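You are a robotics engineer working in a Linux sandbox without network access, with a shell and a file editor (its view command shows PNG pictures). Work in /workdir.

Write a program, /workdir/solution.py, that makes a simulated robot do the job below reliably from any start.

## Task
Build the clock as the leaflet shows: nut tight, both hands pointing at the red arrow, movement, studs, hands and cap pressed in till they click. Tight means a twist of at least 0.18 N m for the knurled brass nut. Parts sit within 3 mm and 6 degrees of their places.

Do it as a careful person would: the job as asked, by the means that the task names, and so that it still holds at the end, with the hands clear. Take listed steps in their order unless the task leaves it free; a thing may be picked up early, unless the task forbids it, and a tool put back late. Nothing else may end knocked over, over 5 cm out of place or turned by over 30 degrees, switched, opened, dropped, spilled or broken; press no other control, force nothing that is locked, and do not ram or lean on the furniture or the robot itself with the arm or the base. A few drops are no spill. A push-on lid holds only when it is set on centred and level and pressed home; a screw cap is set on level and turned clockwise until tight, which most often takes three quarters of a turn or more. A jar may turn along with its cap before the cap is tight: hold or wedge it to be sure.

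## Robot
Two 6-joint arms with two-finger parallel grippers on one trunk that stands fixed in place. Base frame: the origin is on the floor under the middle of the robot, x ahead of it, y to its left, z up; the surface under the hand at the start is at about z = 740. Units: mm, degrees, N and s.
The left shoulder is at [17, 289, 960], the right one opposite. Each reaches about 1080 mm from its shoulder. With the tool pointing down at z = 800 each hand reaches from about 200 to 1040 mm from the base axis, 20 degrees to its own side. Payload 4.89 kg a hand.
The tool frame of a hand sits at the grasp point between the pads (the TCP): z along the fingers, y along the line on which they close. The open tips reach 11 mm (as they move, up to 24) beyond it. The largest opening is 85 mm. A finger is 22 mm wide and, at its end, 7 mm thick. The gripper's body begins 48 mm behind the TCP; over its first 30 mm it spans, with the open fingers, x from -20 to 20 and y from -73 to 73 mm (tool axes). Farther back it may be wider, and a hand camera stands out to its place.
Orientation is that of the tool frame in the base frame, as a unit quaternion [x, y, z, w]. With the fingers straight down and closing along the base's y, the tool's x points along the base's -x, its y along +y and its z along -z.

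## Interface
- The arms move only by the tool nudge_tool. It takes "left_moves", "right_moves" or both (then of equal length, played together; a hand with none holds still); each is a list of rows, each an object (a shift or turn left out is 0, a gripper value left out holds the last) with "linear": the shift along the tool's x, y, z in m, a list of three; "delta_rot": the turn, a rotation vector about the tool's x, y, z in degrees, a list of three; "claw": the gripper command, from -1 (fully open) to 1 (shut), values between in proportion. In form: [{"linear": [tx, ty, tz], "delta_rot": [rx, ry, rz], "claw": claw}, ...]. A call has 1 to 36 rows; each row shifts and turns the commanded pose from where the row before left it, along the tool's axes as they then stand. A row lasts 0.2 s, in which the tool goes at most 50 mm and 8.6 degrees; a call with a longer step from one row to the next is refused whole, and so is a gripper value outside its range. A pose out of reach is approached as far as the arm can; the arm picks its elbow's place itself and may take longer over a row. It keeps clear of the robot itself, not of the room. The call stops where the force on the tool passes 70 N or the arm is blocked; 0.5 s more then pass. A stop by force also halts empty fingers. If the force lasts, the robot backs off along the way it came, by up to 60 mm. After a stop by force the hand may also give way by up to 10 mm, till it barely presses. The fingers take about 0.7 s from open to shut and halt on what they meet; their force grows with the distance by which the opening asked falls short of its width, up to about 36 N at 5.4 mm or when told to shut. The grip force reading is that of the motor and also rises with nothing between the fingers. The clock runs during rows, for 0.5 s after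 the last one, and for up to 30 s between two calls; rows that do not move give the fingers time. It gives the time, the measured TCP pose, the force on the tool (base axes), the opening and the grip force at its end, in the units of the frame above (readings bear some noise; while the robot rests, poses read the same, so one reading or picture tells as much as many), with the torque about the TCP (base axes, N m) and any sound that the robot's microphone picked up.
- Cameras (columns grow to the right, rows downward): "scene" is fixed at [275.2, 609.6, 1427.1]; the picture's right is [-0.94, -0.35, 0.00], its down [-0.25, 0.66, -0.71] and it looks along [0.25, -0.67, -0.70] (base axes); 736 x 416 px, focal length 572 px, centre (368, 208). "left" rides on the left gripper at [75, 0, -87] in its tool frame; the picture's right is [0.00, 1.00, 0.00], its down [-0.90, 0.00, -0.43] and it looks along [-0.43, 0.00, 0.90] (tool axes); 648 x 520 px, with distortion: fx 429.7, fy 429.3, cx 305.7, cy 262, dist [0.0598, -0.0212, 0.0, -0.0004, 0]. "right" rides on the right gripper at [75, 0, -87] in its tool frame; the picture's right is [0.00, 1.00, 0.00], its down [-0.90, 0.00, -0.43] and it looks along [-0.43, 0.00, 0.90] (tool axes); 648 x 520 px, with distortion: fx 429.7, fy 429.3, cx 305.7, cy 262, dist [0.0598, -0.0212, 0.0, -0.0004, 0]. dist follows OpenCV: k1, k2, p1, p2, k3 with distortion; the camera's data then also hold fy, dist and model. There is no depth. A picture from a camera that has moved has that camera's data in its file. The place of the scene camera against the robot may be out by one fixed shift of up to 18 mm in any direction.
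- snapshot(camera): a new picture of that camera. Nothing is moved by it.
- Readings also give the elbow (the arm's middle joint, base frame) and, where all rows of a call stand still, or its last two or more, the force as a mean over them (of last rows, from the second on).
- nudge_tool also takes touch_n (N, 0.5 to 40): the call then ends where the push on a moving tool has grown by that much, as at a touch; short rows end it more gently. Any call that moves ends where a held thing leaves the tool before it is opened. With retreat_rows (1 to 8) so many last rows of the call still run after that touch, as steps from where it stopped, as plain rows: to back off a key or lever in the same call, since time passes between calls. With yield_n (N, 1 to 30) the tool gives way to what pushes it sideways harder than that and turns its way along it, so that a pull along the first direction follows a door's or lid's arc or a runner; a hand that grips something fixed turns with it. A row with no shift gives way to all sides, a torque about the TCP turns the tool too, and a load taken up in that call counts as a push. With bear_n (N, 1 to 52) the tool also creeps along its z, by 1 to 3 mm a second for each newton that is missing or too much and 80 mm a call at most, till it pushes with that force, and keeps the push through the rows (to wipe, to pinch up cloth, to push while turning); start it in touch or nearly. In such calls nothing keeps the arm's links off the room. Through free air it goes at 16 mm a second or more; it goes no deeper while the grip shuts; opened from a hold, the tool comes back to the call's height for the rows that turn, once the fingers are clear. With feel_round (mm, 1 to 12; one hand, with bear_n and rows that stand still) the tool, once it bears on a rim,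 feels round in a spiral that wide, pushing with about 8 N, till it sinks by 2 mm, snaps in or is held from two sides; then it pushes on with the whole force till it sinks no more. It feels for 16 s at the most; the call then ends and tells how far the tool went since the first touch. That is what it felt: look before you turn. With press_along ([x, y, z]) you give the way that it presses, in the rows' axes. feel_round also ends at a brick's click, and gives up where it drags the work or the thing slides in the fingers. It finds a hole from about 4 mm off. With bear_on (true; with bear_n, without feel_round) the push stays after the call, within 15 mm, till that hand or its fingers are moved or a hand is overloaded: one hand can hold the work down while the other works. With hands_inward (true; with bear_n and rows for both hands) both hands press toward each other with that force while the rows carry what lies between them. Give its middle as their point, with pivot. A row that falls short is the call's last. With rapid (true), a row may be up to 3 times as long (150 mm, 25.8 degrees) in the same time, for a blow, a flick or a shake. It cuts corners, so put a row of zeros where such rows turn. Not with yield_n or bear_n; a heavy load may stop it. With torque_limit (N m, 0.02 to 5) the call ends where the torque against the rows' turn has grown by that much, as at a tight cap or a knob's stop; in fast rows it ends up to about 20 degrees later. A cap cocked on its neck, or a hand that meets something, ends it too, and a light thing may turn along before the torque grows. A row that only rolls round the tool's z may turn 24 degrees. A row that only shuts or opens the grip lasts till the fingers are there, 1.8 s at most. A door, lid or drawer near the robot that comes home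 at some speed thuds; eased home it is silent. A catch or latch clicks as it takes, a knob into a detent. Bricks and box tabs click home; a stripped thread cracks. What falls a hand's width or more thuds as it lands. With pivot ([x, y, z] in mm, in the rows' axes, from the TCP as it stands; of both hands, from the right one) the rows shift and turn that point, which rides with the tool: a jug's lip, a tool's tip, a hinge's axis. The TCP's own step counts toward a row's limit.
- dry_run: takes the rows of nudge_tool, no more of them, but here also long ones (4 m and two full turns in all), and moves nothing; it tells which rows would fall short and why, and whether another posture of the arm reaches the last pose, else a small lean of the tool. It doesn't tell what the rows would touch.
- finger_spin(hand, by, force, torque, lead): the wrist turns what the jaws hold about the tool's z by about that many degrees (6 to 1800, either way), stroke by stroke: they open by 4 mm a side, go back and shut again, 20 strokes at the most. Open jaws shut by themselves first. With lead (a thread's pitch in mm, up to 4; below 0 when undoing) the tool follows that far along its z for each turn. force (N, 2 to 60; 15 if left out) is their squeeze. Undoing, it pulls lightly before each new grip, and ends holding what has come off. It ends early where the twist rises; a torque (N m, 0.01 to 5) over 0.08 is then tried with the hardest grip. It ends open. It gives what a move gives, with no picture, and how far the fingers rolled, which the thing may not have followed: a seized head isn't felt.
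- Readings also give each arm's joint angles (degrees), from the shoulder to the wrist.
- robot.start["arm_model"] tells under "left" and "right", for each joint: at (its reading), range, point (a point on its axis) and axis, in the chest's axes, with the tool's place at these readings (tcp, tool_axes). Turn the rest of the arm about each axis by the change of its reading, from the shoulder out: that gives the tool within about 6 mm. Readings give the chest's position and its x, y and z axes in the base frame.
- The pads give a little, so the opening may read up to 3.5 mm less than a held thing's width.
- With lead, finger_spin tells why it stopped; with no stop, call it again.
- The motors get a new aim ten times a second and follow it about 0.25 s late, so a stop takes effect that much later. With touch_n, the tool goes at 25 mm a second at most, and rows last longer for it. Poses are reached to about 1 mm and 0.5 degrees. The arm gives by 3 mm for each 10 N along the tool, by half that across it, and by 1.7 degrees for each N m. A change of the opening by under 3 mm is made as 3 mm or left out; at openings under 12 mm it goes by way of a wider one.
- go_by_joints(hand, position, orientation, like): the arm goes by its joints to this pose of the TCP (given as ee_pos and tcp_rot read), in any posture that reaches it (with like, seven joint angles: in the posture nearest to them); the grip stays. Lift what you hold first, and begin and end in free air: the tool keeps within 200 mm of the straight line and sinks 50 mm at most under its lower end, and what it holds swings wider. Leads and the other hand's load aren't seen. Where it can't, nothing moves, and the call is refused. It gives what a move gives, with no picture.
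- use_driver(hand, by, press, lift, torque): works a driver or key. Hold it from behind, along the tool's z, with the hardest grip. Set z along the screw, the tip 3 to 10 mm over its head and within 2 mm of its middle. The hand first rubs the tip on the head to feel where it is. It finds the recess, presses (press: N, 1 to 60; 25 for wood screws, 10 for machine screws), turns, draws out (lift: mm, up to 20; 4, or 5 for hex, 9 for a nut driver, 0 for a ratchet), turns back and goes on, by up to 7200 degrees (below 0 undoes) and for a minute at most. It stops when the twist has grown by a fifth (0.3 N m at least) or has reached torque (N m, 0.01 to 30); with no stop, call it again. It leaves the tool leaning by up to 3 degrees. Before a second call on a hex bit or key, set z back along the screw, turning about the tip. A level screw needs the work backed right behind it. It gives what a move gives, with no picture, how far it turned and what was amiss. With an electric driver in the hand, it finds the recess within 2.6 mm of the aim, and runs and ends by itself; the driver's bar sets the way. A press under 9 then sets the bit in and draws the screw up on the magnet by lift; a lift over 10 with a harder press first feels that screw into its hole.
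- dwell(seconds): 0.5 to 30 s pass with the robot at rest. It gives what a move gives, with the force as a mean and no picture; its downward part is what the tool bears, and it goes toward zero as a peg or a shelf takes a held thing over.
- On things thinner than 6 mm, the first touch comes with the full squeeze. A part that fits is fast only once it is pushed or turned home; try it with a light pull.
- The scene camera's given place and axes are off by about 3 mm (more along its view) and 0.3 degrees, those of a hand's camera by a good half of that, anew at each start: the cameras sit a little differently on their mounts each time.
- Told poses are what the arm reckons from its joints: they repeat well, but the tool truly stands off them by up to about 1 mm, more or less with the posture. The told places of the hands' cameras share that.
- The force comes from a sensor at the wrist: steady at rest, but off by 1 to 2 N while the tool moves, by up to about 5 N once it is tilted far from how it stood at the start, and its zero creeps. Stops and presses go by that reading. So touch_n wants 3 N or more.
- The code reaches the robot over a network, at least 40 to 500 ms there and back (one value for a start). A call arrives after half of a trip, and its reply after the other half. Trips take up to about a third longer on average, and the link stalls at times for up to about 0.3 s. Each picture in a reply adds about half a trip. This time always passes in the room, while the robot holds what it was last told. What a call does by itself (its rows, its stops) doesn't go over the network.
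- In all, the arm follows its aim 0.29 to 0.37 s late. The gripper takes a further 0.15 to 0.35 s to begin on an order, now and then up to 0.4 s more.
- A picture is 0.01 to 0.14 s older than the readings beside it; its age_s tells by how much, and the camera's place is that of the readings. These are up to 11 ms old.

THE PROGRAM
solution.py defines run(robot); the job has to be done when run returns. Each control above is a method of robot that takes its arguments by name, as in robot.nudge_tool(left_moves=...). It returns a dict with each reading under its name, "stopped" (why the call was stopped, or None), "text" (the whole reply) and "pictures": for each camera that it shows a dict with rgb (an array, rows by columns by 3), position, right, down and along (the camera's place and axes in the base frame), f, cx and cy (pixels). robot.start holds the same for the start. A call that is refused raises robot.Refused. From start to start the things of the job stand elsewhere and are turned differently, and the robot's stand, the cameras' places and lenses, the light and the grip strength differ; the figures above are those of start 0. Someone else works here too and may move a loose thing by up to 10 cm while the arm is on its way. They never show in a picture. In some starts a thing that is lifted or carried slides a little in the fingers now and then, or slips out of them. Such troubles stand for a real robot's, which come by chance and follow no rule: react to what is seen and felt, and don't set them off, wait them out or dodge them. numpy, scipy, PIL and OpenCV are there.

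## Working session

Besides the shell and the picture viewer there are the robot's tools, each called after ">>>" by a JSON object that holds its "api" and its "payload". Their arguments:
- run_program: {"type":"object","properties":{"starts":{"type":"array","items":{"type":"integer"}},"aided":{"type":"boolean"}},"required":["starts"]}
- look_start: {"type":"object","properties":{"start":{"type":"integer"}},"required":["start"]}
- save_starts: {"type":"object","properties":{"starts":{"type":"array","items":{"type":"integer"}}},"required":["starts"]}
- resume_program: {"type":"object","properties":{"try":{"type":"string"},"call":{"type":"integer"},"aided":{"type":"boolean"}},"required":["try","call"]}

Start 0 reads:
time_s: 0.0
left_ee_pos: [548.2, 118.9, 1038.2]
left_tcp_rot: [0.0, 1.0, 0.0, 0.0]
left_wrist_force: [0.0, 0.0, 0.0]
left_torque: [0.0, 0.0, 0.0]
left_finger_gap: 85.3
left_grasp_force: 0.1
left_joint angles: [18.2, 10.5, 0.0, 93.9, 104.5, 90.0, 18.2]
left_elbow: [132.1, 389.0, 1378.0]
right_ee_pos: [616.8, -357.7, 991.7]
right_tcp_rot: [0.0, 1.0, 0.0, 0.0]
right_wrist_force: [0.0, 0.0, 0.0]
right_torque: [0.0, 0.0, 0.0]
right_finger_gap: 85.3
right_grasp_force: 0.1
right_joint angles: [-7.5, 10.8, 0.0, 100.7, 111.5, 90.0, -7.5]
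right_elbow: [139.8, -423.1, 1376.7]
chest position: [0.1, -0.0, 960.0]
chest axes: [[1.0, 0.0, 0.0], [0.0, 1.0, 0.0], [0.0, 0.0, 1.0]]
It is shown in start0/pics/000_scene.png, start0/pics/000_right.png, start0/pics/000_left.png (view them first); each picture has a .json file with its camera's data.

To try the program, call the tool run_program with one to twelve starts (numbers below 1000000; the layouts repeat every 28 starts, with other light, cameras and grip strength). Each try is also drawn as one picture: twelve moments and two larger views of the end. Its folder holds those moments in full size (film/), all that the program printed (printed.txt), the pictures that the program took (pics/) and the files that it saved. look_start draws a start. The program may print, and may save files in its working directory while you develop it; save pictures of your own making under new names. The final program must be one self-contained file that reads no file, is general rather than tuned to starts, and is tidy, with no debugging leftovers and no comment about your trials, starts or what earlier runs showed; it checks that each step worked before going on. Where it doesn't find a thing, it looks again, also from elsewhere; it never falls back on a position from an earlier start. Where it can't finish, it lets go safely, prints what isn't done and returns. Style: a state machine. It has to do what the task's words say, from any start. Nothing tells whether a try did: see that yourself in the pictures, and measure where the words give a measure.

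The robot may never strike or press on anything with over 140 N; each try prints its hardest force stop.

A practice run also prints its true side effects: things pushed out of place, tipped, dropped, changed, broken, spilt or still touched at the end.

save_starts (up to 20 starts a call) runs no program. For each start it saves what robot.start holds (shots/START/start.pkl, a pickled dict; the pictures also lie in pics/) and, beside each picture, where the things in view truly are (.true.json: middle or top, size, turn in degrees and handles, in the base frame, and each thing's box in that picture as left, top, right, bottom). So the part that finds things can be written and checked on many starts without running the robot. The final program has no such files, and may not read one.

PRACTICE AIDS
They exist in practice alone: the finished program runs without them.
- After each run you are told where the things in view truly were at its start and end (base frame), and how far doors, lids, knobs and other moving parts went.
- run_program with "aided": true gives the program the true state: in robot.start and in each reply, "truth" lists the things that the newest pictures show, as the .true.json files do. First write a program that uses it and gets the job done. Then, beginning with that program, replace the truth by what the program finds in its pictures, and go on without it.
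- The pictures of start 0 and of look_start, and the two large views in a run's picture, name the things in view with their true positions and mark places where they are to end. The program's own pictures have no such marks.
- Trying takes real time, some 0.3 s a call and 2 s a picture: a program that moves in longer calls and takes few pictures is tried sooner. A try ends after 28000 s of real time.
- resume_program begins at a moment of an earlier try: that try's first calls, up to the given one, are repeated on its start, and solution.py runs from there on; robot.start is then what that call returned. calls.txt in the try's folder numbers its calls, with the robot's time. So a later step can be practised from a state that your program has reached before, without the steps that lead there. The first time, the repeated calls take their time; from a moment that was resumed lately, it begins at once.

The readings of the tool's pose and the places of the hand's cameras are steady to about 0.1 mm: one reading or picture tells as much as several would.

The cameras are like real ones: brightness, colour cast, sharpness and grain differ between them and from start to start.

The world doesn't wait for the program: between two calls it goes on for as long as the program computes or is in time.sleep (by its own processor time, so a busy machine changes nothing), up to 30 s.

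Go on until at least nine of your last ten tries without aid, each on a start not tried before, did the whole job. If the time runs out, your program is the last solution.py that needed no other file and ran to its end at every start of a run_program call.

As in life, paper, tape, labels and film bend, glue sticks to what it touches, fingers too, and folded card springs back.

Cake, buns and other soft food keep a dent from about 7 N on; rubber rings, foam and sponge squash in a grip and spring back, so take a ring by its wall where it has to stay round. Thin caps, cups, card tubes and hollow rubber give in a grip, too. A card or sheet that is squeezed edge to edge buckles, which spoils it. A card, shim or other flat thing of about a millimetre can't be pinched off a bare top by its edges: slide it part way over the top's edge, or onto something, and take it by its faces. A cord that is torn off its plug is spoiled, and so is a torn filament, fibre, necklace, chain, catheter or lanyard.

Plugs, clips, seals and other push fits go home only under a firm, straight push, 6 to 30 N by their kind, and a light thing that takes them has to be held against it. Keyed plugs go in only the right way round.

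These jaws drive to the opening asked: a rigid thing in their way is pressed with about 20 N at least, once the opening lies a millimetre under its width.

```bash
cd /workdir; ls -laR . | head -50; for f in start0/pics/*.json; do echo $f; cat $f; echo; done; nproc; free -g; python3 -c "import cv2, scipy, numpy; print(cv2.__version__, scipy.__version__, numpy.__version__)"; pip list 2>/dev/null
```

```text
.:
total 16
drwxr-xr-x  4 agent agent 4096 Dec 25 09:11 .
drwxr-xr-x 22 root  root  4096 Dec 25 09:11 ..
drwxr-xr-x  2 agent agent 4096 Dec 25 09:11 pics
drwxr-xr-x  3 agent agent 4096 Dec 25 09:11 start0

./pics:
total 8
drwxr-xr-x 2 agent agent 4096 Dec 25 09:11 .
drwxr-xr-x 4 agent agent 4096 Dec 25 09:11 ..

./start0:
total 12
drwxr-xr-x 3 agent agent 4096 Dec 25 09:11 .
drwxr-xr-x 4 agent agent 4096 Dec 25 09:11 ..
drwxr-xr-x 2 agent agent 4096 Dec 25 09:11 pics

./start0/pics:
total 1344
drwxr-xr-x 2 agent agent   4096 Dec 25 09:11 .
drwxr-xr-x 3 agent agent   4096 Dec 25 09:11 ..
-rw-r--r-- 1 agent agent    271 Jan  1  1970 000_left.json
-rw-r--r-- 1 agent agent 471852 Jan  1  1970 000_left.png
-rw-r--r-- 1 agent agent    271 Jan  1  1970 000_right.json
-rw-r--r-- 1 agent agent 388171 Jan  1  1970 000_right.png
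-rw-r--r-- 1 agent agent    197 Jan  1  1970 000_scene.json
-rw-r--r-- 1 agent agent 488586 Jan  1  1970 000_scene.png
start0/pics/000_left.json
{"position": [473.0, 118.4, 1124.5], "right": [-0.0018, 1.0, -0.0016], "down": [0.9022, 0.0023, 0.4311], "along": [0.4311, -0.0007, -0.9022], "f": 429.7, "cx": 305.7, "cy": 262.0, "fy": 429.3, "dist": [0.0598, -0.0212, 0.0, -0.0004, 0], "model": "radial", "age_s": 0.089}
start0/pics/000_right.json
{"position": [541.6, -358.0, 1078.5], "right": [-0.0021, 1.0, -0.0006], "down": [0.9026, 0.0021, 0.4304], "along": [0.4304, 0.0003, -0.9026], "f": 429.7, "cx": 305.7, "cy": 262.0, "fy": 429.3, "dist": [0.0598, -0.0212, 0.0, -0.0004, 0], "model": "radial", "age_s": 0.079}
start0/pics/000_scene.json
{"position": [275.2, 609.6, 1427.1], "right": [-0.9368, -0.3498, 0.0], "down": [-0.2461, 0.6592, -0.7106], "along": [0.2486, -0.6657, -0.7036], "f": 571.5, "cx": 368.0, "cy": 208.0, "age_s": 0.086}
2
               total        used        free      shared  buff/cache   available
Mem:               3           0           3           0           0           3
Swap:              0           0           0
4.12.0 1.16.1 2.3.5
```

View /workdir/start0/pics/000_scene.png

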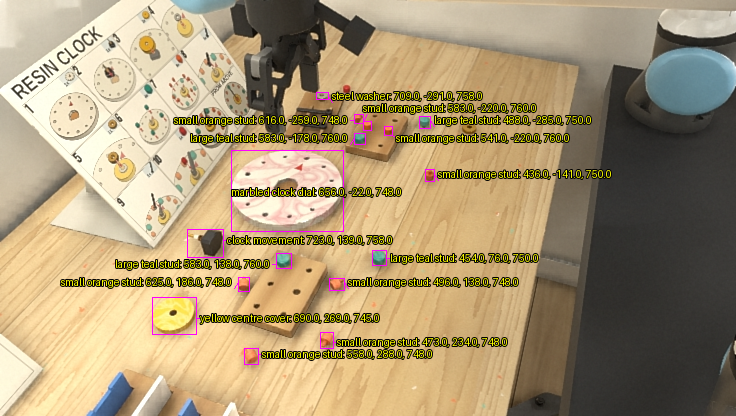

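View /workdir/start0/pics/000_right.png

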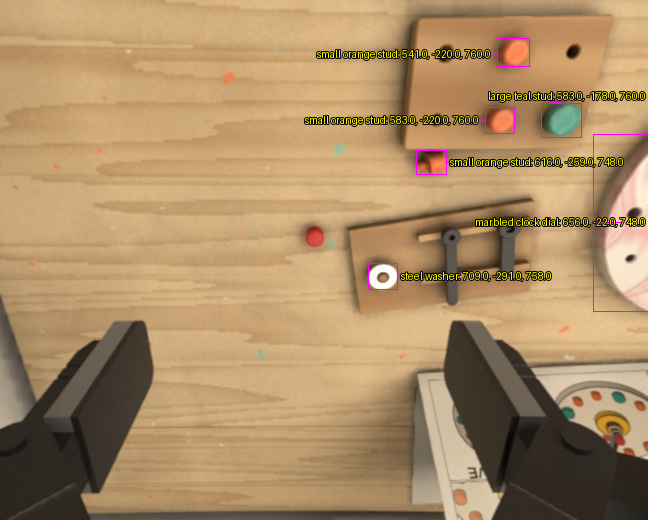

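View /workdir/start0/pics/000_left.png

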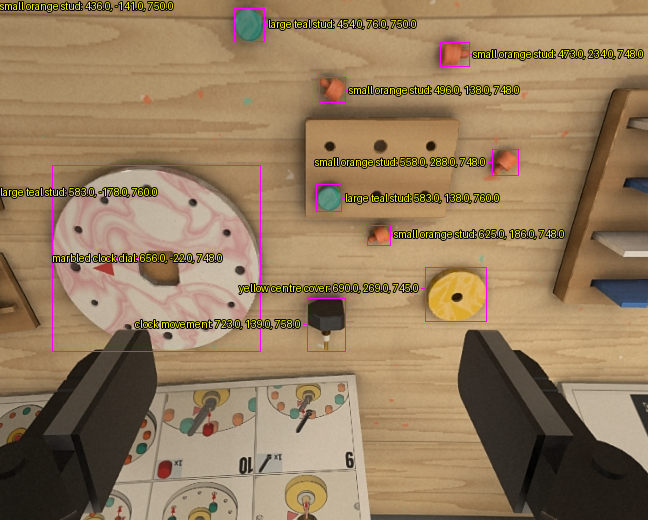

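>>> {"api": "save_starts", "payload": {"starts": [0,1,2,3,4,5,6,7,8,9,10,11,12,13,14,15,16,17,18,19]}}

```text
shots/0: start.pkl, pics/000_scene.true.json, pics/000_right.true.json, pics/000_left.true.json
shots/1: start.pkl, pics/000_scene.true.json, pics/000_right.true.json, pics/000_left.true.json
shots/2: start.pkl, pics/000_scene.true.json, pics/000_right.true.json, pics/000_left.true.json
shots/3: start.pkl, pics/000_scene.true.json, pics/000_right.true.json, pics/000_left.true.json
shots/4: start.pkl, pics/000_scene.true.json, pics/000_right.true.json, pics/000_left.true.json
shots/5: start.pkl, pics/000_scene.true.json, pics/000_right.true.json, pics/000_left.true.json
shots/6: start.pkl, pics/000_scene.true.json, pics/000_right.true.json, pics/000_left.true.json
shots/7: start.pkl, pics/000_scene.true.json, pics/000_right.true.json, pics/000_left.true.json
shots/8: start.pkl, pics/000_scene.true.json, pics/000_right.true.json, pics/000_left.true.json
shots/9: start.pkl, pics/000_scene.true.json, pics/000_right.true.json, pics/000_left.true.json
shots/10: start.pkl, pics/000_scene.true.json, pics/000_right.true.json, pics/000_left.true.json
shots/11: start.pkl, pics/000_scene.true.json, pics/000_right.true.json, pics/000_left.true.json
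shots/12: start.pkl, pics/000_scene.true.json, pics/000_right.true.json, pics/000_left.true.json
shots/13: start.pkl, pics/000_scene.true.json, pics/000_right.true.json, pics/000_left.true.json
shots/14: start.pkl, pics/000_scene.true.json, pics/000_right.true.json, pics/000_left.true.json
shots/15: start.pkl, pics/000_scene.true.json, pics/000_right.true.json, pics/000_left.true.json
shots/16: start.pkl, pics/000_scene.true.json, pics/000_right.true.json, pics/000_left.true.json
shots/17: start.pkl, pics/000_scene.true.json, pics/000_right.true.json, pics/000_left.true.json
shots/18: start.pkl, pics/000_scene.true.json, pics/000_right.true.json, pics/000_left.true.json
shots/19: start.pkl, pics/000_scene.true.json, pics/000_right.true.json, pics/000_left.true.json
```

>>> {"api": "look_start", "payload": {"start": 1}}

```text
time_s: 0.0
left_ee_pos: [641.8, 249.6, 1060.2]
left_tcp_rot: [0.0, 1.0, 0.0, 0.0]
left_wrist_force: [0.0, 0.0, 0.0]
left_torque: [0.0, 0.0, 0.0]
left_finger_gap: 85.1
left_grasp_force: 0.0
left_joint angles: [3.6, 14.4, 0.0, 85.9, 100.3, 90.0, 3.6]
left_elbow: [165.0, 406.0, 1372.0]
right_ee_pos: [565.4, -194.1, 995.0]
right_tcp_rot: [0.0, 1.0, 0.0, 0.0]
right_wrist_force: [0.0, 0.0, 0.0]
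right_torque: [0.0, 0.0, 0.0]
right_finger_gap: 85.1
right_grasp_force: 0.0
right_joint angles: [10.1, 9.7, 0.0, 101.5, 111.2, 90.0, 10.1]
right_elbow: [130.1, -401.1, 1379.0]
chest position: [-0.1, -0.1, 960.1]
chest axes: [[1.0, 0.0, 0.0], [0.0, 1.0, 0.0], [0.0, 0.0, 1.0]]
pictures: runs/002_start1/pics/000_scene.png, runs/002_start1/pics/000_right.png, runs/002_start1/pics/000_left.png
```

```bash
cd /workdir; ls -R shots/0 runs; for f in shots/0/pics/*.true.json; do echo $f; cat $f; echo; done; python3 -c "
import pickle
d=pickle.load(open('shots/0/start.pkl','rb'))
for k,v in d.items():
    if k=='pictures':
        for c,p in v.items(): print(c,{a:(b if a!='rgb' else b.shape) for a,b in p.items()})
    else: print(k,repr(v))
"
```

```text
runs:
002_start1

runs/002_start1:
pics

runs/002_start1/pics:
000_left.json
000_left.png
000_right.json
000_right.png
000_scene.json
000_scene.png

shots/0:
pics
start.pkl

shots/0/pics:
000_left.json
000_left.png
000_left.true.json
000_right.json
000_right.png
000_right.true.json
000_scene.json
000_scene.png
000_scene.true.json
shots/0/pics/000_left.true.json
{"time_s": 0.0, "things": [{"name": "marbled clock dial", "centre": [656.0, -22.0, 748.0], "size": [190.0, 190.0, 16.0], "yaw": 179.0, "tilt": 0, "foot_top_z": [740.0, 756.0], "box": [52, 165, 260, 351]}, {"name": "yellow centre cover", "centre": [690.0, 269.0, 745.0], "size": [57.0, 57.0, 10.0], "yaw": 112.0, "tilt": 0, "foot_top_z": [740.0, 750.0], "box": [425, 267, 486, 321]}, {"name": "steel washer", "centre": [709.0, -291.0, 758.0], "size": [24.0, 24.0, 3.0], "yaw": -80.0, "tilt": 0, "foot_top_z": [757.0, 760.0]}, {"name": "small orange stud", "centre": [473.0, 234.0, 748.0], "size": [16.0, 16.0, 20.0], "yaw": -94.0, "tilt": 92, "foot_top_z": [740.0, 756.0], "box": [440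, 42, 469, 66]}, {"name": "large teal stud", "centre": [454.0, 76.0, 750.0], "size": [21.0, 21.0, 20.0], "yaw": -92.0, "tilt": 0, "foot_top_z": [740.0, 760.0], "box": [234, 8, 264, 41]}, {"name": "small orange stud", "centre": [496.0, 138.0, 748.0], "size": [16.0, 16.0, 20.0], "yaw": 57.0, "tilt": 92, "foot_top_z": [740.0, 756.0], "box": [319, 77, 345, 102]}, {"name": "small orange stud", "centre": [558.0, 288.0, 748.0], "size": [16.0, 16.0, 20.0], "yaw": 142.0, "tilt": 92, "foot_top_z": [740.0, 756.0], "box": [492, 149, 518, 175]}, {"name": "small orange stud", "centre": [625.0, 186.0, 748.0], "size": [16.0, 16.0, 20.0], "yaw": 29.0, "tilt": 92, "foot_top_z": [737.0, 759.0], "box": [367, 225, 390, 245]}, {"name": "large teal stud", "centre": [583.0, 138.0, 760.0], "size": [21.0, 21.0, 20.0], "yaw": -90.0, "tilt": 0, "foot_top_z": [750.0, 770.0], "box": [316, 184, 341, 211]}, {"name": "small orange stud", "centre": [436.0, -141.0, 750.0], "size": [16.0, 16.0, 20.0], "yaw": 143.0, "tilt": 180, "foot_top_z": [740.0, 760.0], "box": [-42, -16, -34, 5]}, {"name": "small orange stud", "centre": [541.0, -220.0, 760.0], "size": [16.0, 16.0, 20.0], "yaw": -90.0, "tilt": 0, "foot_top_z": [750.0, 770.0]}, {"name": "large teal stud", "centre": [488.0, -285.0, 750.0], "size": [21.0, 21.0, 20.0], "yaw": 53.0, "tilt": 0, "foot_top_z": [740.0, 760.0]}, {"name": "large teal stud", "centre": [583.0, -178.0, 760.0], "size": [21.0, 21.0, 20.0], "yaw": -90.0, "tilt": 0, "foot_top_z": [750.0, 770.0], "box": [-39, 183, -28, 207]}, {"name": "small orange stud", "centre": [583.0, -220.0, 760.0], "size": [16.0, 16.0, 20.0], "yaw": -90.0, "tilt": 0, "foot_top_z": [750.0, 770.0]}, {"name": "small orange stud", "centre": [616.0, -259.0, 748.0], "size": [16.0, 16.0, 20.0], "yaw": -166.0, "tilt": 92,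 "foot_top_z": [736.0, 759.0]}, {"name": "clock movement", "centre": [723.0, 139.0, 758.0], "size": [36.0, 36.0, 52.0], "yaw": -15.0, "tilt": 90, "foot_top_z": [740.0, 776.0], "box": [307, 298, 345, 351]}]}
shots/0/pics/000_right.true.json
{"time_s": 0.0, "things": [{"name": "marbled clock dial", "centre": [656.0, -22.0, 748.0], "size": [190.0, 190.0, 16.0], "yaw": 179.0, "tilt": 0, "foot_top_z": [740.0, 756.0], "box": [593, 134, 650, 311]}, {"name": "yellow centre cover", "centre": [690.0, 269.0, 745.0], "size": [57.0, 57.0, 10.0], "yaw": 112.0, "tilt": 0, "foot_top_z": [740.0, 750.0]}, {"name": "steel washer", "centre": [709.0, -291.0, 758.0], "size": [24.0, 24.0, 3.0], "yaw": -80.0, "tilt": 0, "foot_top_z": [757.0, 760.0], "box": [368, 263, 397, 289]}, {"name": "small orange stud", "centre": [473.0, 234.0, 748.0], "size": [16.0, 16.0, 20.0], "yaw": -94.0, "tilt": 92, "foot_top_z": [740.0, 756.0]}, {"name": "large teal stud", "centre": [454.0, 76.0, 750.0], "size": [21.0, 21.0, 20.0], "yaw": -92.0, "tilt": 0, "foot_top_z": [740.0, 760.0]}, {"name": "small orange stud", "centre": [496.0, 138.0, 748.0], "size": [16.0, 16.0, 20.0], "yaw": 57.0, "tilt": 92, "foot_top_z": [740.0, 756.0]}, {"name": "small orange stud", "centre": [558.0, 288.0, 748.0], "size": [16.0, 16.0, 20.0], "yaw": 142.0, "tilt": 92, "foot_top_z": [740.0, 756.0]}, {"name": "small orange stud", "centre": [625.0, 186.0, 748.0], "size": [16.0, 16.0, 20.0], "yaw": 29.0, "tilt": 92, "foot_top_z": [737.0, 759.0]}, {"name": "large teal stud", "centre": [583.0, 138.0, 760.0], "size": [21.0, 21.0, 20.0], "yaw": -90.0, "tilt": 0, "foot_top_z": [750.0, 770.0]}, {"name": "small orange stud", "centre": [436.0, -141.0, 750.0], "size": [16.0, 16.0, 20.0], "yaw": 143.0, "tilt": 180, "foot_top_z": [740.0, 760.0]}, {"name":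 "small orange stud", "centre": [541.0, -220.0, 760.0], "size": [16.0, 16.0, 20.0], "yaw": -90.0, "tilt": 0, "foot_top_z": [750.0, 770.0], "box": [497, 38, 529, 66]}, {"name": "large teal stud", "centre": [488.0, -285.0, 750.0], "size": [21.0, 21.0, 20.0], "yaw": 53.0, "tilt": 0, "foot_top_z": [740.0, 760.0]}, {"name": "large teal stud", "centre": [583.0, -178.0, 760.0], "size": [21.0, 21.0, 20.0], "yaw": -90.0, "tilt": 0, "foot_top_z": [750.0, 770.0], "box": [541, 103, 581, 137]}, {"name": "small orange stud", "centre": [583.0, -220.0, 760.0], "size": [16.0, 16.0, 20.0], "yaw": -90.0, "tilt": 0, "foot_top_z": [750.0, 770.0], "box": [485, 107, 514, 133]}, {"name": "small orange stud", "centre": [616.0, -259.0, 748.0], "size": [16.0, 16.0, 20.0], "yaw": -166.0, "tilt": 92, "foot_top_z": [736.0, 759.0], "box": [416, 150, 446, 174]}, {"name": "clock movement", "centre": [723.0, 139.0, 758.0], "size": [36.0, 36.0, 52.0], "yaw": -15.0, "tilt": 90, "foot_top_z": [740.0, 776.0]}]}
shots/0/pics/000_scene.true.json
{"time_s": 0.0, "things": [{"name": "marbled clock dial", "centre": [656.0, -22.0, 748.0], "size": [190.0, 190.0, 16.0], "yaw": 179.0, "tilt": 0, "foot_top_z": [740.0, 756.0], "box": [231, 150, 343, 231]}, {"name": "yellow centre cover", "centre": [690.0, 269.0, 745.0], "size": [57.0, 57.0, 10.0], "yaw": 112.0, "tilt": 0, "foot_top_z": [740.0, 750.0], "box": [152, 297, 196, 334]}, {"name": "steel washer", "centre": [709.0, -291.0, 758.0], "size": [24.0, 24.0, 3.0], "yaw": -80.0, "tilt": 0, "foot_top_z": [757.0, 760.0], "box": [316, 92, 328, 99]}, {"name": "small orange stud", "centre": [473.0, 234.0, 748.0], "size": [16.0, 16.0, 20.0], "yaw": -94.0, "tilt": 92, "foot_top_z": [740.0, 756.0], "box": [320, 332, 333, 348]}, {"name": "large teal stud", "centre": [454.0, 76.0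, 750.0], "size": [21.0, 21.0, 20.0], "yaw": -92.0, "tilt": 0, "foot_top_z": [740.0, 760.0], "box": [372, 250, 386, 265]}, {"name": "small orange stud", "centre": [496.0, 138.0, 748.0], "size": [16.0, 16.0, 20.0], "yaw": 57.0, "tilt": 92, "foot_top_z": [740.0, 756.0], "box": [329, 278, 344, 290]}, {"name": "small orange stud", "centre": [558.0, 288.0, 748.0], "size": [16.0, 16.0, 20.0], "yaw": 142.0, "tilt": 92, "foot_top_z": [740.0, 756.0], "box": [244, 348, 258, 364]}, {"name": "small orange stud", "centre": [625.0, 186.0, 748.0], "size": [16.0, 16.0, 20.0], "yaw": 29.0, "tilt": 92, "foot_top_z": [737.0, 759.0], "box": [238, 277, 249, 291]}, {"name": "large teal stud", "centre": [583.0, 138.0, 760.0], "size": [21.0, 21.0, 20.0], "yaw": -90.0, "tilt": 0, "foot_top_z": [750.0, 770.0], "box": [276, 253, 291, 268]}, {"name": "small orange stud", "centre": [436.0, -141.0, 750.0], "size": [16.0, 16.0, 20.0], "yaw": 143.0, "tilt": 180, "foot_top_z": [740.0, 760.0], "box": [425, 169, 434, 181]}, {"name": "small orange stud", "centre": [541.0, -220.0, 760.0], "size": [16.0, 16.0, 20.0], "yaw": -90.0, "tilt": 0, "foot_top_z": [750.0, 770.0], "box": [384, 126, 392, 135]}, {"name": "large teal stud", "centre": [488.0, -285.0, 750.0], "size": [21.0, 21.0, 20.0], "yaw": 53.0, "tilt": 0, "foot_top_z": [740.0, 760.0], "box": [419, 116, 430, 128]}, {"name": "large teal stud", "centre": [583.0, -178.0, 760.0], "size": [21.0, 21.0, 20.0], "yaw": -90.0, "tilt": 0, "foot_top_z": [750.0, 770.0], "box": [354, 133, 365, 144]}, {"name": "small orange stud", "centre": [583.0, -220.0, 760.0], "size": [16.0, 16.0, 20.0], "yaw": -90.0, "tilt": 0, "foot_top_z": [750.0, 770.0], "box": [363, 121, 371, 130]}, {"name": "small orange stud", "centre": [616.0, -259.0, 748.0], "size": [16.0, 16.0, 20.0], "yaw":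 -166.0, "tilt": 92, "foot_top_z": [736.0, 759.0], "box": [354, 114, 363, 123]}, {"name": "clock movement", "centre": [723.0, 139.0, 758.0], "size": [36.0, 36.0, 52.0], "yaw": -15.0, "tilt": 90, "foot_top_z": [740.0, 776.0], "box": [187, 229, 223, 257]}]}
stopped None
text 'time_s: 0.0\nleft_ee_pos: [548.2, 118.9, 1038.2]\nleft_tcp_rot: [0.0, 1.0, 0.0, 0.0]\nleft_wrist_force: [0.0, 0.0, 0.0]\nleft_torque: [0.0, 0.0, 0.0]\nleft_finger_gap: 85.3\nleft_grasp_force: 0.1\nleft_joint angles: [18.2, 10.5, 0.0, 93.9, 104.5, 90.0, 18.2]\nleft_elbow: [132.1, 389.0, 1378.0]\nright_ee_pos: [616.8, -357.7, 991.7]\nright_tcp_rot: [0.0, 1.0, 0.0, 0.0]\nright_wrist_force: [0.0, 0.0, 0.0]\nright_torque: [0.0, 0.0, 0.0]\nright_finger_gap: 85.3\nright_grasp_force: 0.1\nright_joint angles: [-7.5, 10.8, 0.0, 100.7, 111.5, 90.0, -7.5]\nright_elbow: [139.8, -423.1, 1376.7]\nchest position: [0.1, -0.0, 960.0]\nchest axes: [[1.0, 0.0, 0.0], [0.0, 1.0, 0.0], [0.0, 0.0, 1.0]]'
time_s 0.0
left_ee_pos [548.2, 118.9, 1038.2]
left_tcp_rot [0.0, 1.0, 0.0, 0.0]
left_wrist_force [0.0, 0.0, 0.0]
left_torque [0.0, 0.0, 0.0]
left_finger_gap 85.3
left_grasp_force 0.1
left_joint angles [18.2, 10.5, 0.0, 93.9, 104.5, 90.0, 18.2]
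left_elbow [132.1, 389.0, 1378.0]
right_ee_pos [616.8, -357.7, 991.7]
right_tcp_rot [0.0, 1.0, 0.0, 0.0]
right_wrist_force [0.0, 0.0, 0.0]
right_torque [0.0, 0.0, 0.0]
right_finger_gap 85.3
right_grasp_force 0.1
right_joint angles [-7.5, 10.8, 0.0, 100.7, 111.5, 90.0, -7.5]
right_elbow [139.8, -423.1, 1376.7]
chest position [0.1, -0.0, 960.0]
chest axes [[1.0, 0.0, 0.0], [0.0, 1.0, 0.0], [0.0, 0.0, 1.0]]
scene {'position': array([ 275.2,  609.6, 1427.1]), 'right': array([-0.9368, -0.3498,  0.    ]), 'down': array([-0.2461,  0.6592, -0.7106]), 'along': array([ 0.2486, -0.6657, -0.7036]), 'f': 571.5, 'cx': 368.0, 'cy': 208.0, 'age_s': 0.086, 'rgb': (416, 736, 3)}
right {'position': array([ 541.6, -358. , 1078.5]), 'right': array([-2.1e-03,  1.0e+00, -6.0e-04]), 'down': array([0.9026, 0.0021, 0.4304]), 'along': array([ 4.304e-01,  3.000e-04, -9.026e-01]), 'f': 429.7, 'cx': 305.7, 'cy': 262.0, 'fy': 429.3, 'dist': array([ 0.0598, -0.0212,  0.    , -0.0004,  0.    ]), 'model': 'radial', 'age_s': 0.079, 'rgb': (520, 648, 3)}
left {'position': array([ 473. ,  118.4, 1124.5]), 'right': array([-0.0018,  1.    , -0.0016]), 'down': array([0.9022, 0.0023, 0.4311]), 'along': array([ 4.311e-01, -7.000e-04, -9.022e-01]), 'f': 429.7, 'cx': 305.7, 'cy': 262.0, 'fy': 429.3, 'dist': array([ 0.0598, -0.0212,  0.    , -0.0004,  0.    ]), 'model': 'radial', 'age_s': 0.089, 'rgb': (520, 648, 3)}
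arm_model {'left': {'at': [18.16, 10.54, 0.0, 93.88, 104.48, 89.99, 18.19], 'range': [[-170.0, 170.0], [-95.0, 112.0], [0.0, 0.0], [2.0, 164.0], [-66.0, 273.0], [-170.0, 170.0], [-175.0, 175.0]], 'point': [[60.0, 420.0, 0.0], [17.0, 288.9, 0.0], [17.0, 288.9, 0.0], [131.7, 389.1, 417.8], [492.4, 270.8, 320.1], [452.8, 150.1, 320.1], [547.9, 118.9, 220.2]], 'axis': [[0.0, 0.0, -1.0], [0.3117, 0.9502, 0.0], [0.0, 0.0, 0.0], [0.3117, 0.9502, 0.0], [-0.3117, -0.9502, 0.0], [0.9502, -0.3117, 0.0009], [-0.0008, 0.0005, 1.0]], 'slides': [False, False, False, False, False, False, False], 'tcp': [548.1, 118.8, 78.2], 'tool_axes': [[-1.0, -0.0005, -0.0008], [-0.0005, 1.0, -0.0005], [0.0008, -0.0005, -1.0]]}, 'right': {'at': [-7.48, 10.78, 0.0, 100.74, 111.52, 89.98, -7.51], 'range': [[-170.0, 170.0], [-95.0, 112.0], [0.0, 0.0], [2.0, 164.0], [-66.0, 273.0], [-170.0, 170.0], [-175.0, 175.0]], 'point': [[60.0, -420.0, 0.0], [78.0, -283.2, 0.0], [78.0, -283.2, 0.0], [139.7, -423.4, 417.5], [501.3, -470.9, 273.7], [517.8, -345.0, 273.7], [617.0, -357.9, 173.6]], 'axis': [[0.0, 0.0, 1.0], [0.1302, 0.9915, 0.0], [0.0, 0.0, 0.0], [0.1302, 0.9915, 0.0], [-0.1302, -0.9915, 0.0], [-0.9915, 0.1302, 0.0002], [-0.0001, 0.0003, -1.0]], 'slides': [False, False, False, False, False, False, False], 'tcp': [616.9, -357.9, 31.6], 'tool_axes': [[-1.0, -0.0006, 0.0001], [-0.0006, 1.0, 0.0003], [-0.0001, 0.0003, -1.0]]}}
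```

View /workdir/runs/002_start1/pics/000_scene.png

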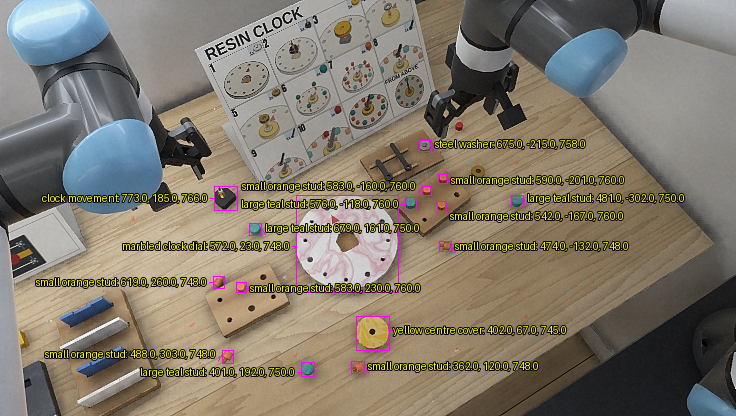

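>>> {"api": "save_starts", "payload": {"starts": [20,21,22,23,24,25,26,27,28,29,30,31,32,33,34,35,36,37,38,39]}}

```text
shots/20: start.pkl, pics/000_scene.true.json, pics/000_right.true.json, pics/000_left.true.json
shots/21: start.pkl, pics/000_scene.true.json, pics/000_right.true.json, pics/000_left.true.json
shots/22: start.pkl, pics/000_scene.true.json, pics/000_right.true.json, pics/000_left.true.json
shots/23: start.pkl, pics/000_scene.true.json, pics/000_right.true.json, pics/000_left.true.json
shots/24: start.pkl, pics/000_scene.true.json, pics/000_right.true.json, pics/000_left.true.json
shots/25: start.pkl, pics/000_scene.true.json, pics/000_right.true.json, pics/000_left.true.json
shots/26: start.pkl, pics/000_scene.true.json, pics/000_right.true.json, pics/000_left.true.json
shots/27: start.pkl, pics/000_scene.true.json, pics/000_right.true.json, pics/000_left.true.json
shots/28: start.pkl, pics/000_scene.true.json, pics/000_right.true.json, pics/000_left.true.json
shots/29: start.pkl, pics/000_scene.true.json, pics/000_right.true.json, pics/000_left.true.json
shots/30: start.pkl, pics/000_scene.true.json, pics/000_right.true.json, pics/000_left.true.json
shots/31: start.pkl, pics/000_scene.true.json, pics/000_right.true.json, pics/000_left.true.json
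shots/32: start.pkl, pics/000_scene.true.json, pics/000_right.true.json, pics/000_left.true.json
shots/33: start.pkl, pics/000_scene.true.json, pics/000_right.true.json, pics/000_left.true.json
shots/34: start.pkl, pics/000_scene.true.json, pics/000_right.true.json, pics/000_left.true.json
shots/35: start.pkl, pics/000_scene.true.json, pics/000_right.true.json, pics/000_left.true.json
shots/36: start.pkl, pics/000_scene.true.json, pics/000_right.true.json, pics/000_left.true.json
shots/37: start.pkl, pics/000_scene.true.json, pics/000_right.true.json, pics/000_left.true.json
shots/38: start.pkl, pics/000_scene.true.json, pics/000_right.true.json, pics/000_left.true.json
shots/39: start.pkl, pics/000_scene.true.json, pics/000_right.true.json, pics/000_left.true.json
```

```bash
cd /workdir; mkdir -p v; cat > mont.py <<'E'
import sys,cv2,numpy as np
def mont(ims,cols,out,scale=1):
    h=max(i.shape[0] for i in ims);w=max(i.shape[1] for i in ims)
    rows=(len(ims)+cols-1)//cols
    M=np.zeros((rows*h,cols*w,3),np.uint8)
    for k,i in enumerate(ims):
        M[k//cols*h:k//cols*h+i.shape[0],k%cols*w:k%cols*w+i.shape[1]]=i
    if scale!=1: M=cv2.resize(M,None,fx=scale,fy=scale,interpolation=cv2.INTER_CUBIC if scale>1 else cv2.INTER_AREA)
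    cv2.imwrite(out,M)
if __name__=='__main__':
    mont([cv2.imread(f) for f in sys.argv[4:]],int(sys.argv[2]),sys.argv[1],float(sys.argv[3]))
E
python3 mont.py v/a.png 2 1 shots/{2,3,4,5,6,7}/pics/000_scene.png
```

```text
(no output)
```

View /workdir/v/a.png

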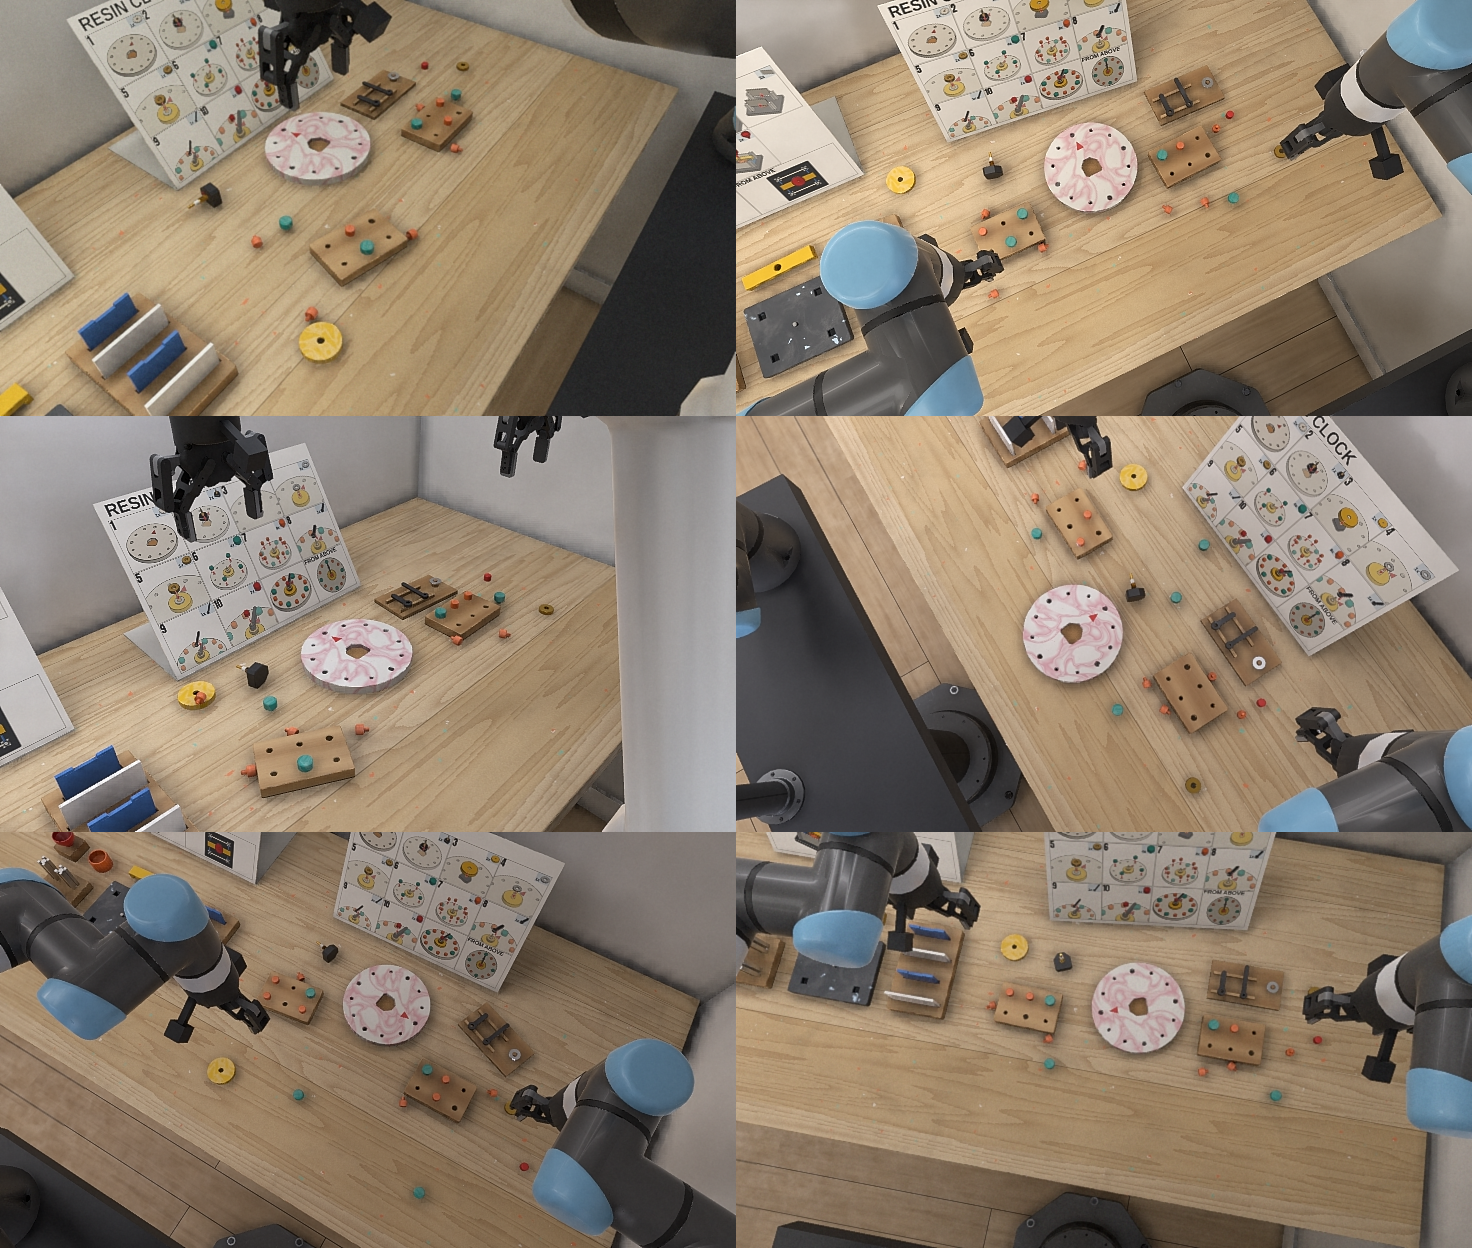

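```bash
cd /workdir; cat > tab.py <<'E'
import json,sys,pickle
for s in range(0,30):
    T={}
    for c in ['scene','left','right']:
        for t in json.load(open(f'shots/{s}/pics/000_{c}.true.json'))['things']:
            T[(t['name'],tuple(t['centre']))]=t
    out=[]
    for (n,c),t in T.items():
        ab={'marbled clock dial':'DIAL','yellow centre cover':'COV','steel washer':'W','small orange stud':'o','large teal stud':'T','clock movement':'MOV'}.get(n,n)
        out.append(f"{ab}({c[0]:.0f},{c[1]:.0f},{c[2]-740:.0f}|"+(f"y{t['yaw']:.0f} " if ab not in 'oTW' else '')+f"t{t['tilt']})")
    print(s,len(out),' '.join(out))
E
python3 tab.py
```

```text
0 16 DIAL(656,-22,8|y179 t0) COV(690,269,5|y112 t0) W(709,-291,18|t0) o(473,234,8|t92) T(454,76,10|t0) o(496,138,8|t92) o(558,288,8|t92) o(625,186,8|t92) T(583,138,20|t0) o(436,-141,10|t180) o(541,-220,20|t0) T(488,-285,10|t0) T(583,-178,20|t0) o(583,-220,20|t0) o(616,-259,8|t92) MOV(723,139,18|y-15 t90)
1 16 DIAL(572,23,8|y-90 t0) COV(402,67,5|y-56 t0) W(675,-215,18|t0) o(488,303,8|t92) T(401,192,10|t0) o(362,120,8|t92) o(619,260,8|t92) o(583,230,20|t0) T(679,161,10|t0) o(474,-132,8|t92) o(542,-167,20|t0) T(481,-302,10|t0) T(576,-118,20|t0) o(583,-160,20|t0) o(590,-201,20|t0) MOV(773,185,26|y-69 t0)
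2 16 DIAL(702,-34,8|y-85 t0) COV(442,274,5|y109 t0) W(714,-294,18|t0) o(480,251,8|t92) T(481,118,20|t0) o(449,48,8|t92) o(634,196,8|t92) o(521,106,20|t0) T(619,145,10|t0) o(495,-177,8|t92) o(541,-220,20|t0) T(579,-319,10|t0) T(583,-178,20|t0) o(618,-245,8|t92) o(583,-262,20|t0) MOV(760,190,18|y66 t90)
3 16 DIAL(768,24,8|y-85 t0) COV(908,386,5|y-36 t0) W(830,-276,18|t0) o(614,303,8|t92) T(691,230,20|t0) o(657,177,8|t92) o(733,272,20|t0) o(768,258,8|t92) T(733,188,20|t0) o(624,-78,8|t92) o(601,-154,8|t92) T(586,-208,10|t0) T(725,-116,20|t0) o(727,-158,20|t0) o(734,-249,10|t180) MOV(857,204,18|y-30 t90)
4 16 DIAL(634,36,8|y-86 t0) COV(738,285,5|y-94 t0) W(685,-234,18|t0) o(551,318,8|t92) T(496,264,20|t0) o(498,155,8|t92) o(712,293,18|t92) o(568,232,8|t92) T(633,219,10|t0) o(539,-115,8|t92) o(487,-191,8|t92) T(562,-281,10|t0) T(598,-144,20|t0) o(598,-186,20|t0) o(599,-228,20|t0) MOV(716,199,18|y0 t90)
5 16 DIAL(486,-8,8|y-84 t0) COV(761,210,5|y-36 t0) W(751,-242,18|t0) o(563,272,8|t92) T(528,203,10|t0) o(591,138,20|t0) o(686,289,8|t92) o(633,180,20|t0) T(798,8,10|t0) o(554,-160,8|t92) o(556,-224,8|t92) T(480,-176,10|t0) T(691,-53,10|t0) o(665,-216,10|t180) o(672,-304,10|t180) MOV(633,9,18|y53 t90)
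6 16 DIAL(777,19,8|y171 t0) COV(476,245,5|y-22 t0) W(804,-270,18|t0) o(661,250,20|t0) T(510,76,10|t0) o(671,167,20|t0) o(702,255,20|t0) o(743,220,8|t92) T(713,172,20|t0) o(604,-115,8|t92) o(641,-170,20|t0) T(462,-225,10|t0) T(683,-128,20|t0) o(683,-170,20|t0) o(710,-264,8|t92) MOV(827,206,18|y60 t90)
7 16 DIAL(695,-23,8|y19 t0) COV(778,255,5|y-178 t0) W(784,-287,18|t0) o(645,276,8|t92) T(548,133,10|t0) o(596,147,8|t92) o(676,240,20|t0) o(675,198,20|t0) T(674,156,20|t0) o(588,-174,8|t92) o(607,-231,8|t92) T(566,-321,10|t0) T(683,-178,20|t0) o(683,-220,20|t0) o(659,-341,10|t180) MOV(764,149,26|y-67 t0)
8 16 DIAL(670,23,8|y-175 t0) COV(842,22,5|y-39 t0) W(875,-219,18|t0) o(607,302,8|t92) T(633,226,20|t0) o(632,184,20|t0) o(755,322,8|t92) o(788,239,8|t92) T(800,194,10|t0) o(617,-122,8|t92) o(612,-165,8|t92) T(690,-203,20|t0) T(774,-116,10|t92) o(733,-162,20|t0) o(771,-250,10|t180) MOV(849,113,18|y115 t90)
9 16 DIAL(741,36,8|y86 t0) COV(774,321,5|y-81 t0) W(776,-227,18|t0) o(629,272,20|t0) T(630,230,20|t0) o(570,194,8|t92) o(752,313,18|t92) o(720,226,8|t92) T(755,181,10|t0) o(595,-116,8|t92) o(599,-190,8|t92) T(589,-241,10|t0) T(694,-109,20|t0) o(693,-151,20|t0) o(705,-269,10|t180) MOV(818,205,18|y-88 t90)
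10 16 DIAL(605,32,8|y-92 t0) COV(755,88,5|y177 t0) W(722,-244,18|t0) o(487,323,8|t92) T(398,175,10|t0) o(455,190,8|t92) o(629,294,8|t92) o(583,230,20|t0) T(583,188,20|t0) o(492,-99,8|t92) o(485,-142,10|t180) T(453,-104,10|t0) T(583,-93,10|t0) o(613,-180,8|t92) o(613,-261,8|t92) MOV(679,178,18|y139 t90)
11 16 DIAL(589,-16,8|y85 t0) COV(750,37,5|y-139 t0) W(788,-293,18|t0) o(525,207,8|t92) T(589,187,20|t0) o(526,156,8|t92) o(658,297,8|t92) o(663,199,8|t92) T(640,156,20|t0) o(600,-167,8|t92) o(522,-232,10|t180) T(567,-298,19|t6) T(666,-186,10|t92) o(670,-226,8|t92) o(666,-279,10|t180) MOV(733,191,26|y-85 t0)
12 16 DIAL(660,-23,8|y-88 t0) COV(706,233,5|y-9 t0) W(713,-314,18|t0) o(486,239,8|t92) T(541,180,20|t0) o(473,137,8|t92) o(635,239,8|t92) o(641,195,8|t92) T(583,138,20|t0) o(484,-197,8|t92) o(546,-228,20|t0) T(456,-331,10|t0) T(592,-191,20|t0) o(588,-233,20|t0) o(597,-316,8|t92) MOV(670,124,18|y-132 t90)
13 16 DIAL(804,-40,8|y179 t0) COV(802,235,5|y134 t0) W(785,-330,18|t0) o(639,280,8|t92) T(517,108,10|t0) o(588,141,8|t92) o(668,259,8|t92) o(722,168,8|t92) T(683,138,20|t0) o(572,-188,10|t180) o(625,-263,20|t0) T(535,-151,10|t0) T(661,-77,10|t0) o(667,-262,20|t0) o(668,-304,20|t0) MOV(654,24,18|y-46 t90)
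14 16 DIAL(705,39,8|y-171 t0) COV(815,272,5|y-115 t0) W(727,-260,18|t0) o(592,328,8|t92) T(496,191,10|t0) o(498,150,8|t92) o(668,268,8|t92) o(633,230,20|t0) T(633,188,20|t0) o(602,-145,20|t0) o(500,-191,8|t92) T(493,-136,10|t0) T(644,-144,20|t0) o(644,-186,20|t0) o(645,-228,20|t0) MOV(706,211,18|y-155 t90)
15 16 DIAL(577,47,8|y0 t0) COV(800,314,5|y-6 t0) W(810,-223,18|t0) o(587,320,7|t58) T(590,236,20|t0) o(598,195,20|t0) o(607,350,8|t92) o(631,244,20|t0) T(639,203,20|t0) o(561,-88,8|t92) o(591,-170,20|t0) T(478,-205,10|t0) T(633,-128,20|t0) o(633,-170,20|t0) o(642,-251,8|t92) MOV(799,171,18|y-22 t90)
16 16 DIAL(834,-37,8|y-96 t0) COV(837,180,5|y30 t0) W(856,-288,18|t0) o(603,217,8|t92) T(606,171,10|t0) o(645,28,8|t92) o(715,272,20|t0) o(732,233,20|t0) T(749,195,20|t0) o(637,-128,8|t92) o(609,-235,8|t92) T(656,-251,10|t92) T(737,-181,20|t0) o(737,-223,20|t0) o(690,-362,10|t180) MOV(733,107,26|y-71 t0)
17 16 DIAL(765,-34,8|y-177 t0) COV(542,20,5|y84 t0) W(827,-311,18|t0) o(634,231,20|t0) T(475,123,10|t0) o(606,115,8|t92) o(676,231,20|t0) o(710,210,8|t92) T(675,147,20|t0) o(490,-64,8|t92) o(570,-247,8|t92) T(647,-184,10|t0) T(565,-72,20|t0) o(602,-117,8|t92) o(569,-156,20|t0) MOV(741,123,18|y72 t90)
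18 16 DIAL(605,48,8|y-90 t0) COV(834,308,5|y143 t0) W(765,-232,18|t0) o(562,350,8|t92) T(464,250,10|t0) o(524,200,8|t92) o(682,330,8|t92) o(687,226,8|t92) T(633,188,20|t0) o(547,-75,10|t180) o(529,-177,10|t180) T(608,-263,20|t0) T(661,-94,10|t0) o(644,-215,20|t0) o(650,-257,20|t0) MOV(764,101,18|y-176 t90)
19 16 DIAL(673,25,8|y-89 t0) COV(752,271,5|y-32 t0) W(738,-219,18|t0) o(574,317,8|t92) T(431,159,10|t0) o(588,184,20|t0) o(664,255,8|t92) o(667,214,8|t92) T(630,184,20|t0) o(533,-74,8|t92) o(540,-148,10|t180) T(368,-82,10|t0) T(672,-125,10|t92) o(633,-170,20|t0) o(633,-212,20|t0) MOV(729,182,18|y-174 t90)
20 16 DIAL(794,26,8|y81 t0) COV(691,359,5|y111 t0) W(835,-233,18|t0) o(653,322,8|t92) T(552,267,10|t0) o(640,208,8|t92) o(752,312,8|t92) o(732,223,20|t0) T(733,181,20|t0) o(618,-112,8|t92) o(653,-155,10|t180) T(615,-231,10|t0) T(733,-128,20|t0) o(733,-170,20|t0) o(733,-212,20|t0) MOV(839,215,18|y134 t90)
21 16 DIAL(722,22,8|y-102 t0) COV(515,97,5|y-20 t0) W(754,-235,18|t0) o(530,322,8|t92) T(579,220,20|t0) o(524,159,8|t92) o(648,309,8|t92) o(621,219,20|t0) T(683,183,10|t180) o(507,-75,8|t92) o(501,-153,10|t180) T(530,-275,10|t0) T(653,-162,20|t0) o(650,-204,20|t0) o(636,-291,10|t180) MOV(793,232,18|y25 t90)
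22 16 DIAL(692,15,8|y-86 t0) COV(538,205,5|y-159 t0) W(764,-259,18|t0) o(615,313,8|t92) T(627,203,20|t0) o(541,137,8|t92) o(660,253,20|t0) o(704,235,7|t58) T(676,170,20|t0) o(538,-99,8|t92) o(558,-157,8|t92) T(591,-212,20|t0) T(672,-120,10|t92) o(633,-170,20|t0) o(674,-234,10|t180) MOV(777,246,18|y-85 t90)
23 16 DIAL(471,45,8|y-6 t0) COV(708,292,5|y-177 t0) W(741,-205,18|t0) o(530,302,8|t92) T(552,250,10|t92) o(506,211,8|t92) o(638,333,8|t92) o(673,233,8|t92) T(633,188,20|t0) o(514,-122,8|t92) o(547,-153,10|t180) T(462,-168,10|t0) T(634,-137,20|t0) o(634,-179,20|t0) o(666,-225,10|t180) MOV(780,47,18|y64 t90)
24 16 DIAL(697,-66,8|y-91 t0) COV(649,247,5|y-150 t0) W(694,-381,18|t0) o(463,180,8|t92) T(464,139,10|t180) o(479,34,8|t92) o(562,179,20|t0) o(564,137,20|t0) T(567,95,20|t0) o(471,-200,8|t92) o(532,-292,20|t0) T(446,-322,10|t0) T(571,-247,20|t0) o(573,-289,20|t0) o(564,-367,8|t92) MOV(688,96,18|y-175 t90)
25 16 DIAL(626,-38,8|y93 t0) COV(815,-22,5|y-91 t0) W(798,-252,18|t0) o(597,256,8|t92) T(593,167,20|t0) o(593,94,8|t92) o(660,236,8|t92) o(754,213,8|t92) T(706,127,10|t0) o(641,-178,20|t0) o(594,-198,8|t92) T(531,-270,10|t0) T(683,-178,20|t0) o(719,-236,8|t92) o(706,-294,10|t180) MOV(780,147,18|y74 t90)
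26 16 DIAL(616,-55,8|y3 t0) COV(681,229,5|y-142 t0) W(784,-280,18|t0) o(616,261,8|t92) T(520,140,20|t0) o(532,100,20|t0) o(643,201,8|t92) o(684,136,8|t92) T(735,113,10|t0) o(532,-199,8|t92) o(520,-246,8|t92) T(583,-314,20|t0) T(628,-231,20|t0) o(661,-311,8|t92) o(625,-315,20|t0) MOV(764,-48,18|y-110 t90)
27 16 DIAL(816,-75,8|y92 t0) COV(839,243,5|y-139 t0) W(849,-321,18|t0) o(650,235,8|t92) T(686,168,20|t0) o(644,-2,8|t92) o(724,213,20|t0) o(728,172,20|t0) T(621,-45,10|t0) o(600,-210,8|t92) o(645,-249,8|t92) T(569,-333,10|t0) T(741,-227,20|t0) o(740,-269,20|t0) o(700,-348,10|t180) MOV(856,96,18|y157 t90)
28 16 DIAL(656,-22,8|y179 t0) COV(690,269,5|y112 t0) W(709,-290,18|t0) o(473,234,8|t92) T(454,76,10|t0) o(496,138,8|t92) o(558,288,8|t92) o(625,186,8|t92) T(583,138,20|t0) o(436,-141,10|t180) o(541,-220,20|t0) T(489,-285,10|t0) T(583,-178,20|t0) o(583,-220,20|t0) o(616,-259,8|t92) MOV(723,139,18|y-15 t90)
29 16 DIAL(572,23,8|y-90 t0) COV(402,67,5|y-56 t0) W(675,-215,18|t0) o(488,303,8|t92) T(401,192,10|t0) o(362,120,8|t92) o(619,260,8|t92) o(583,230,20|t0) T(679,161,10|t0) o(474,-132,8|t92) o(542,-167,20|t0) T(481,-302,10|t0) T(576,-118,20|t0) o(583,-160,20|t0) o(590,-201,20|t0) MOV(773,185,26|y-69 t0)
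```

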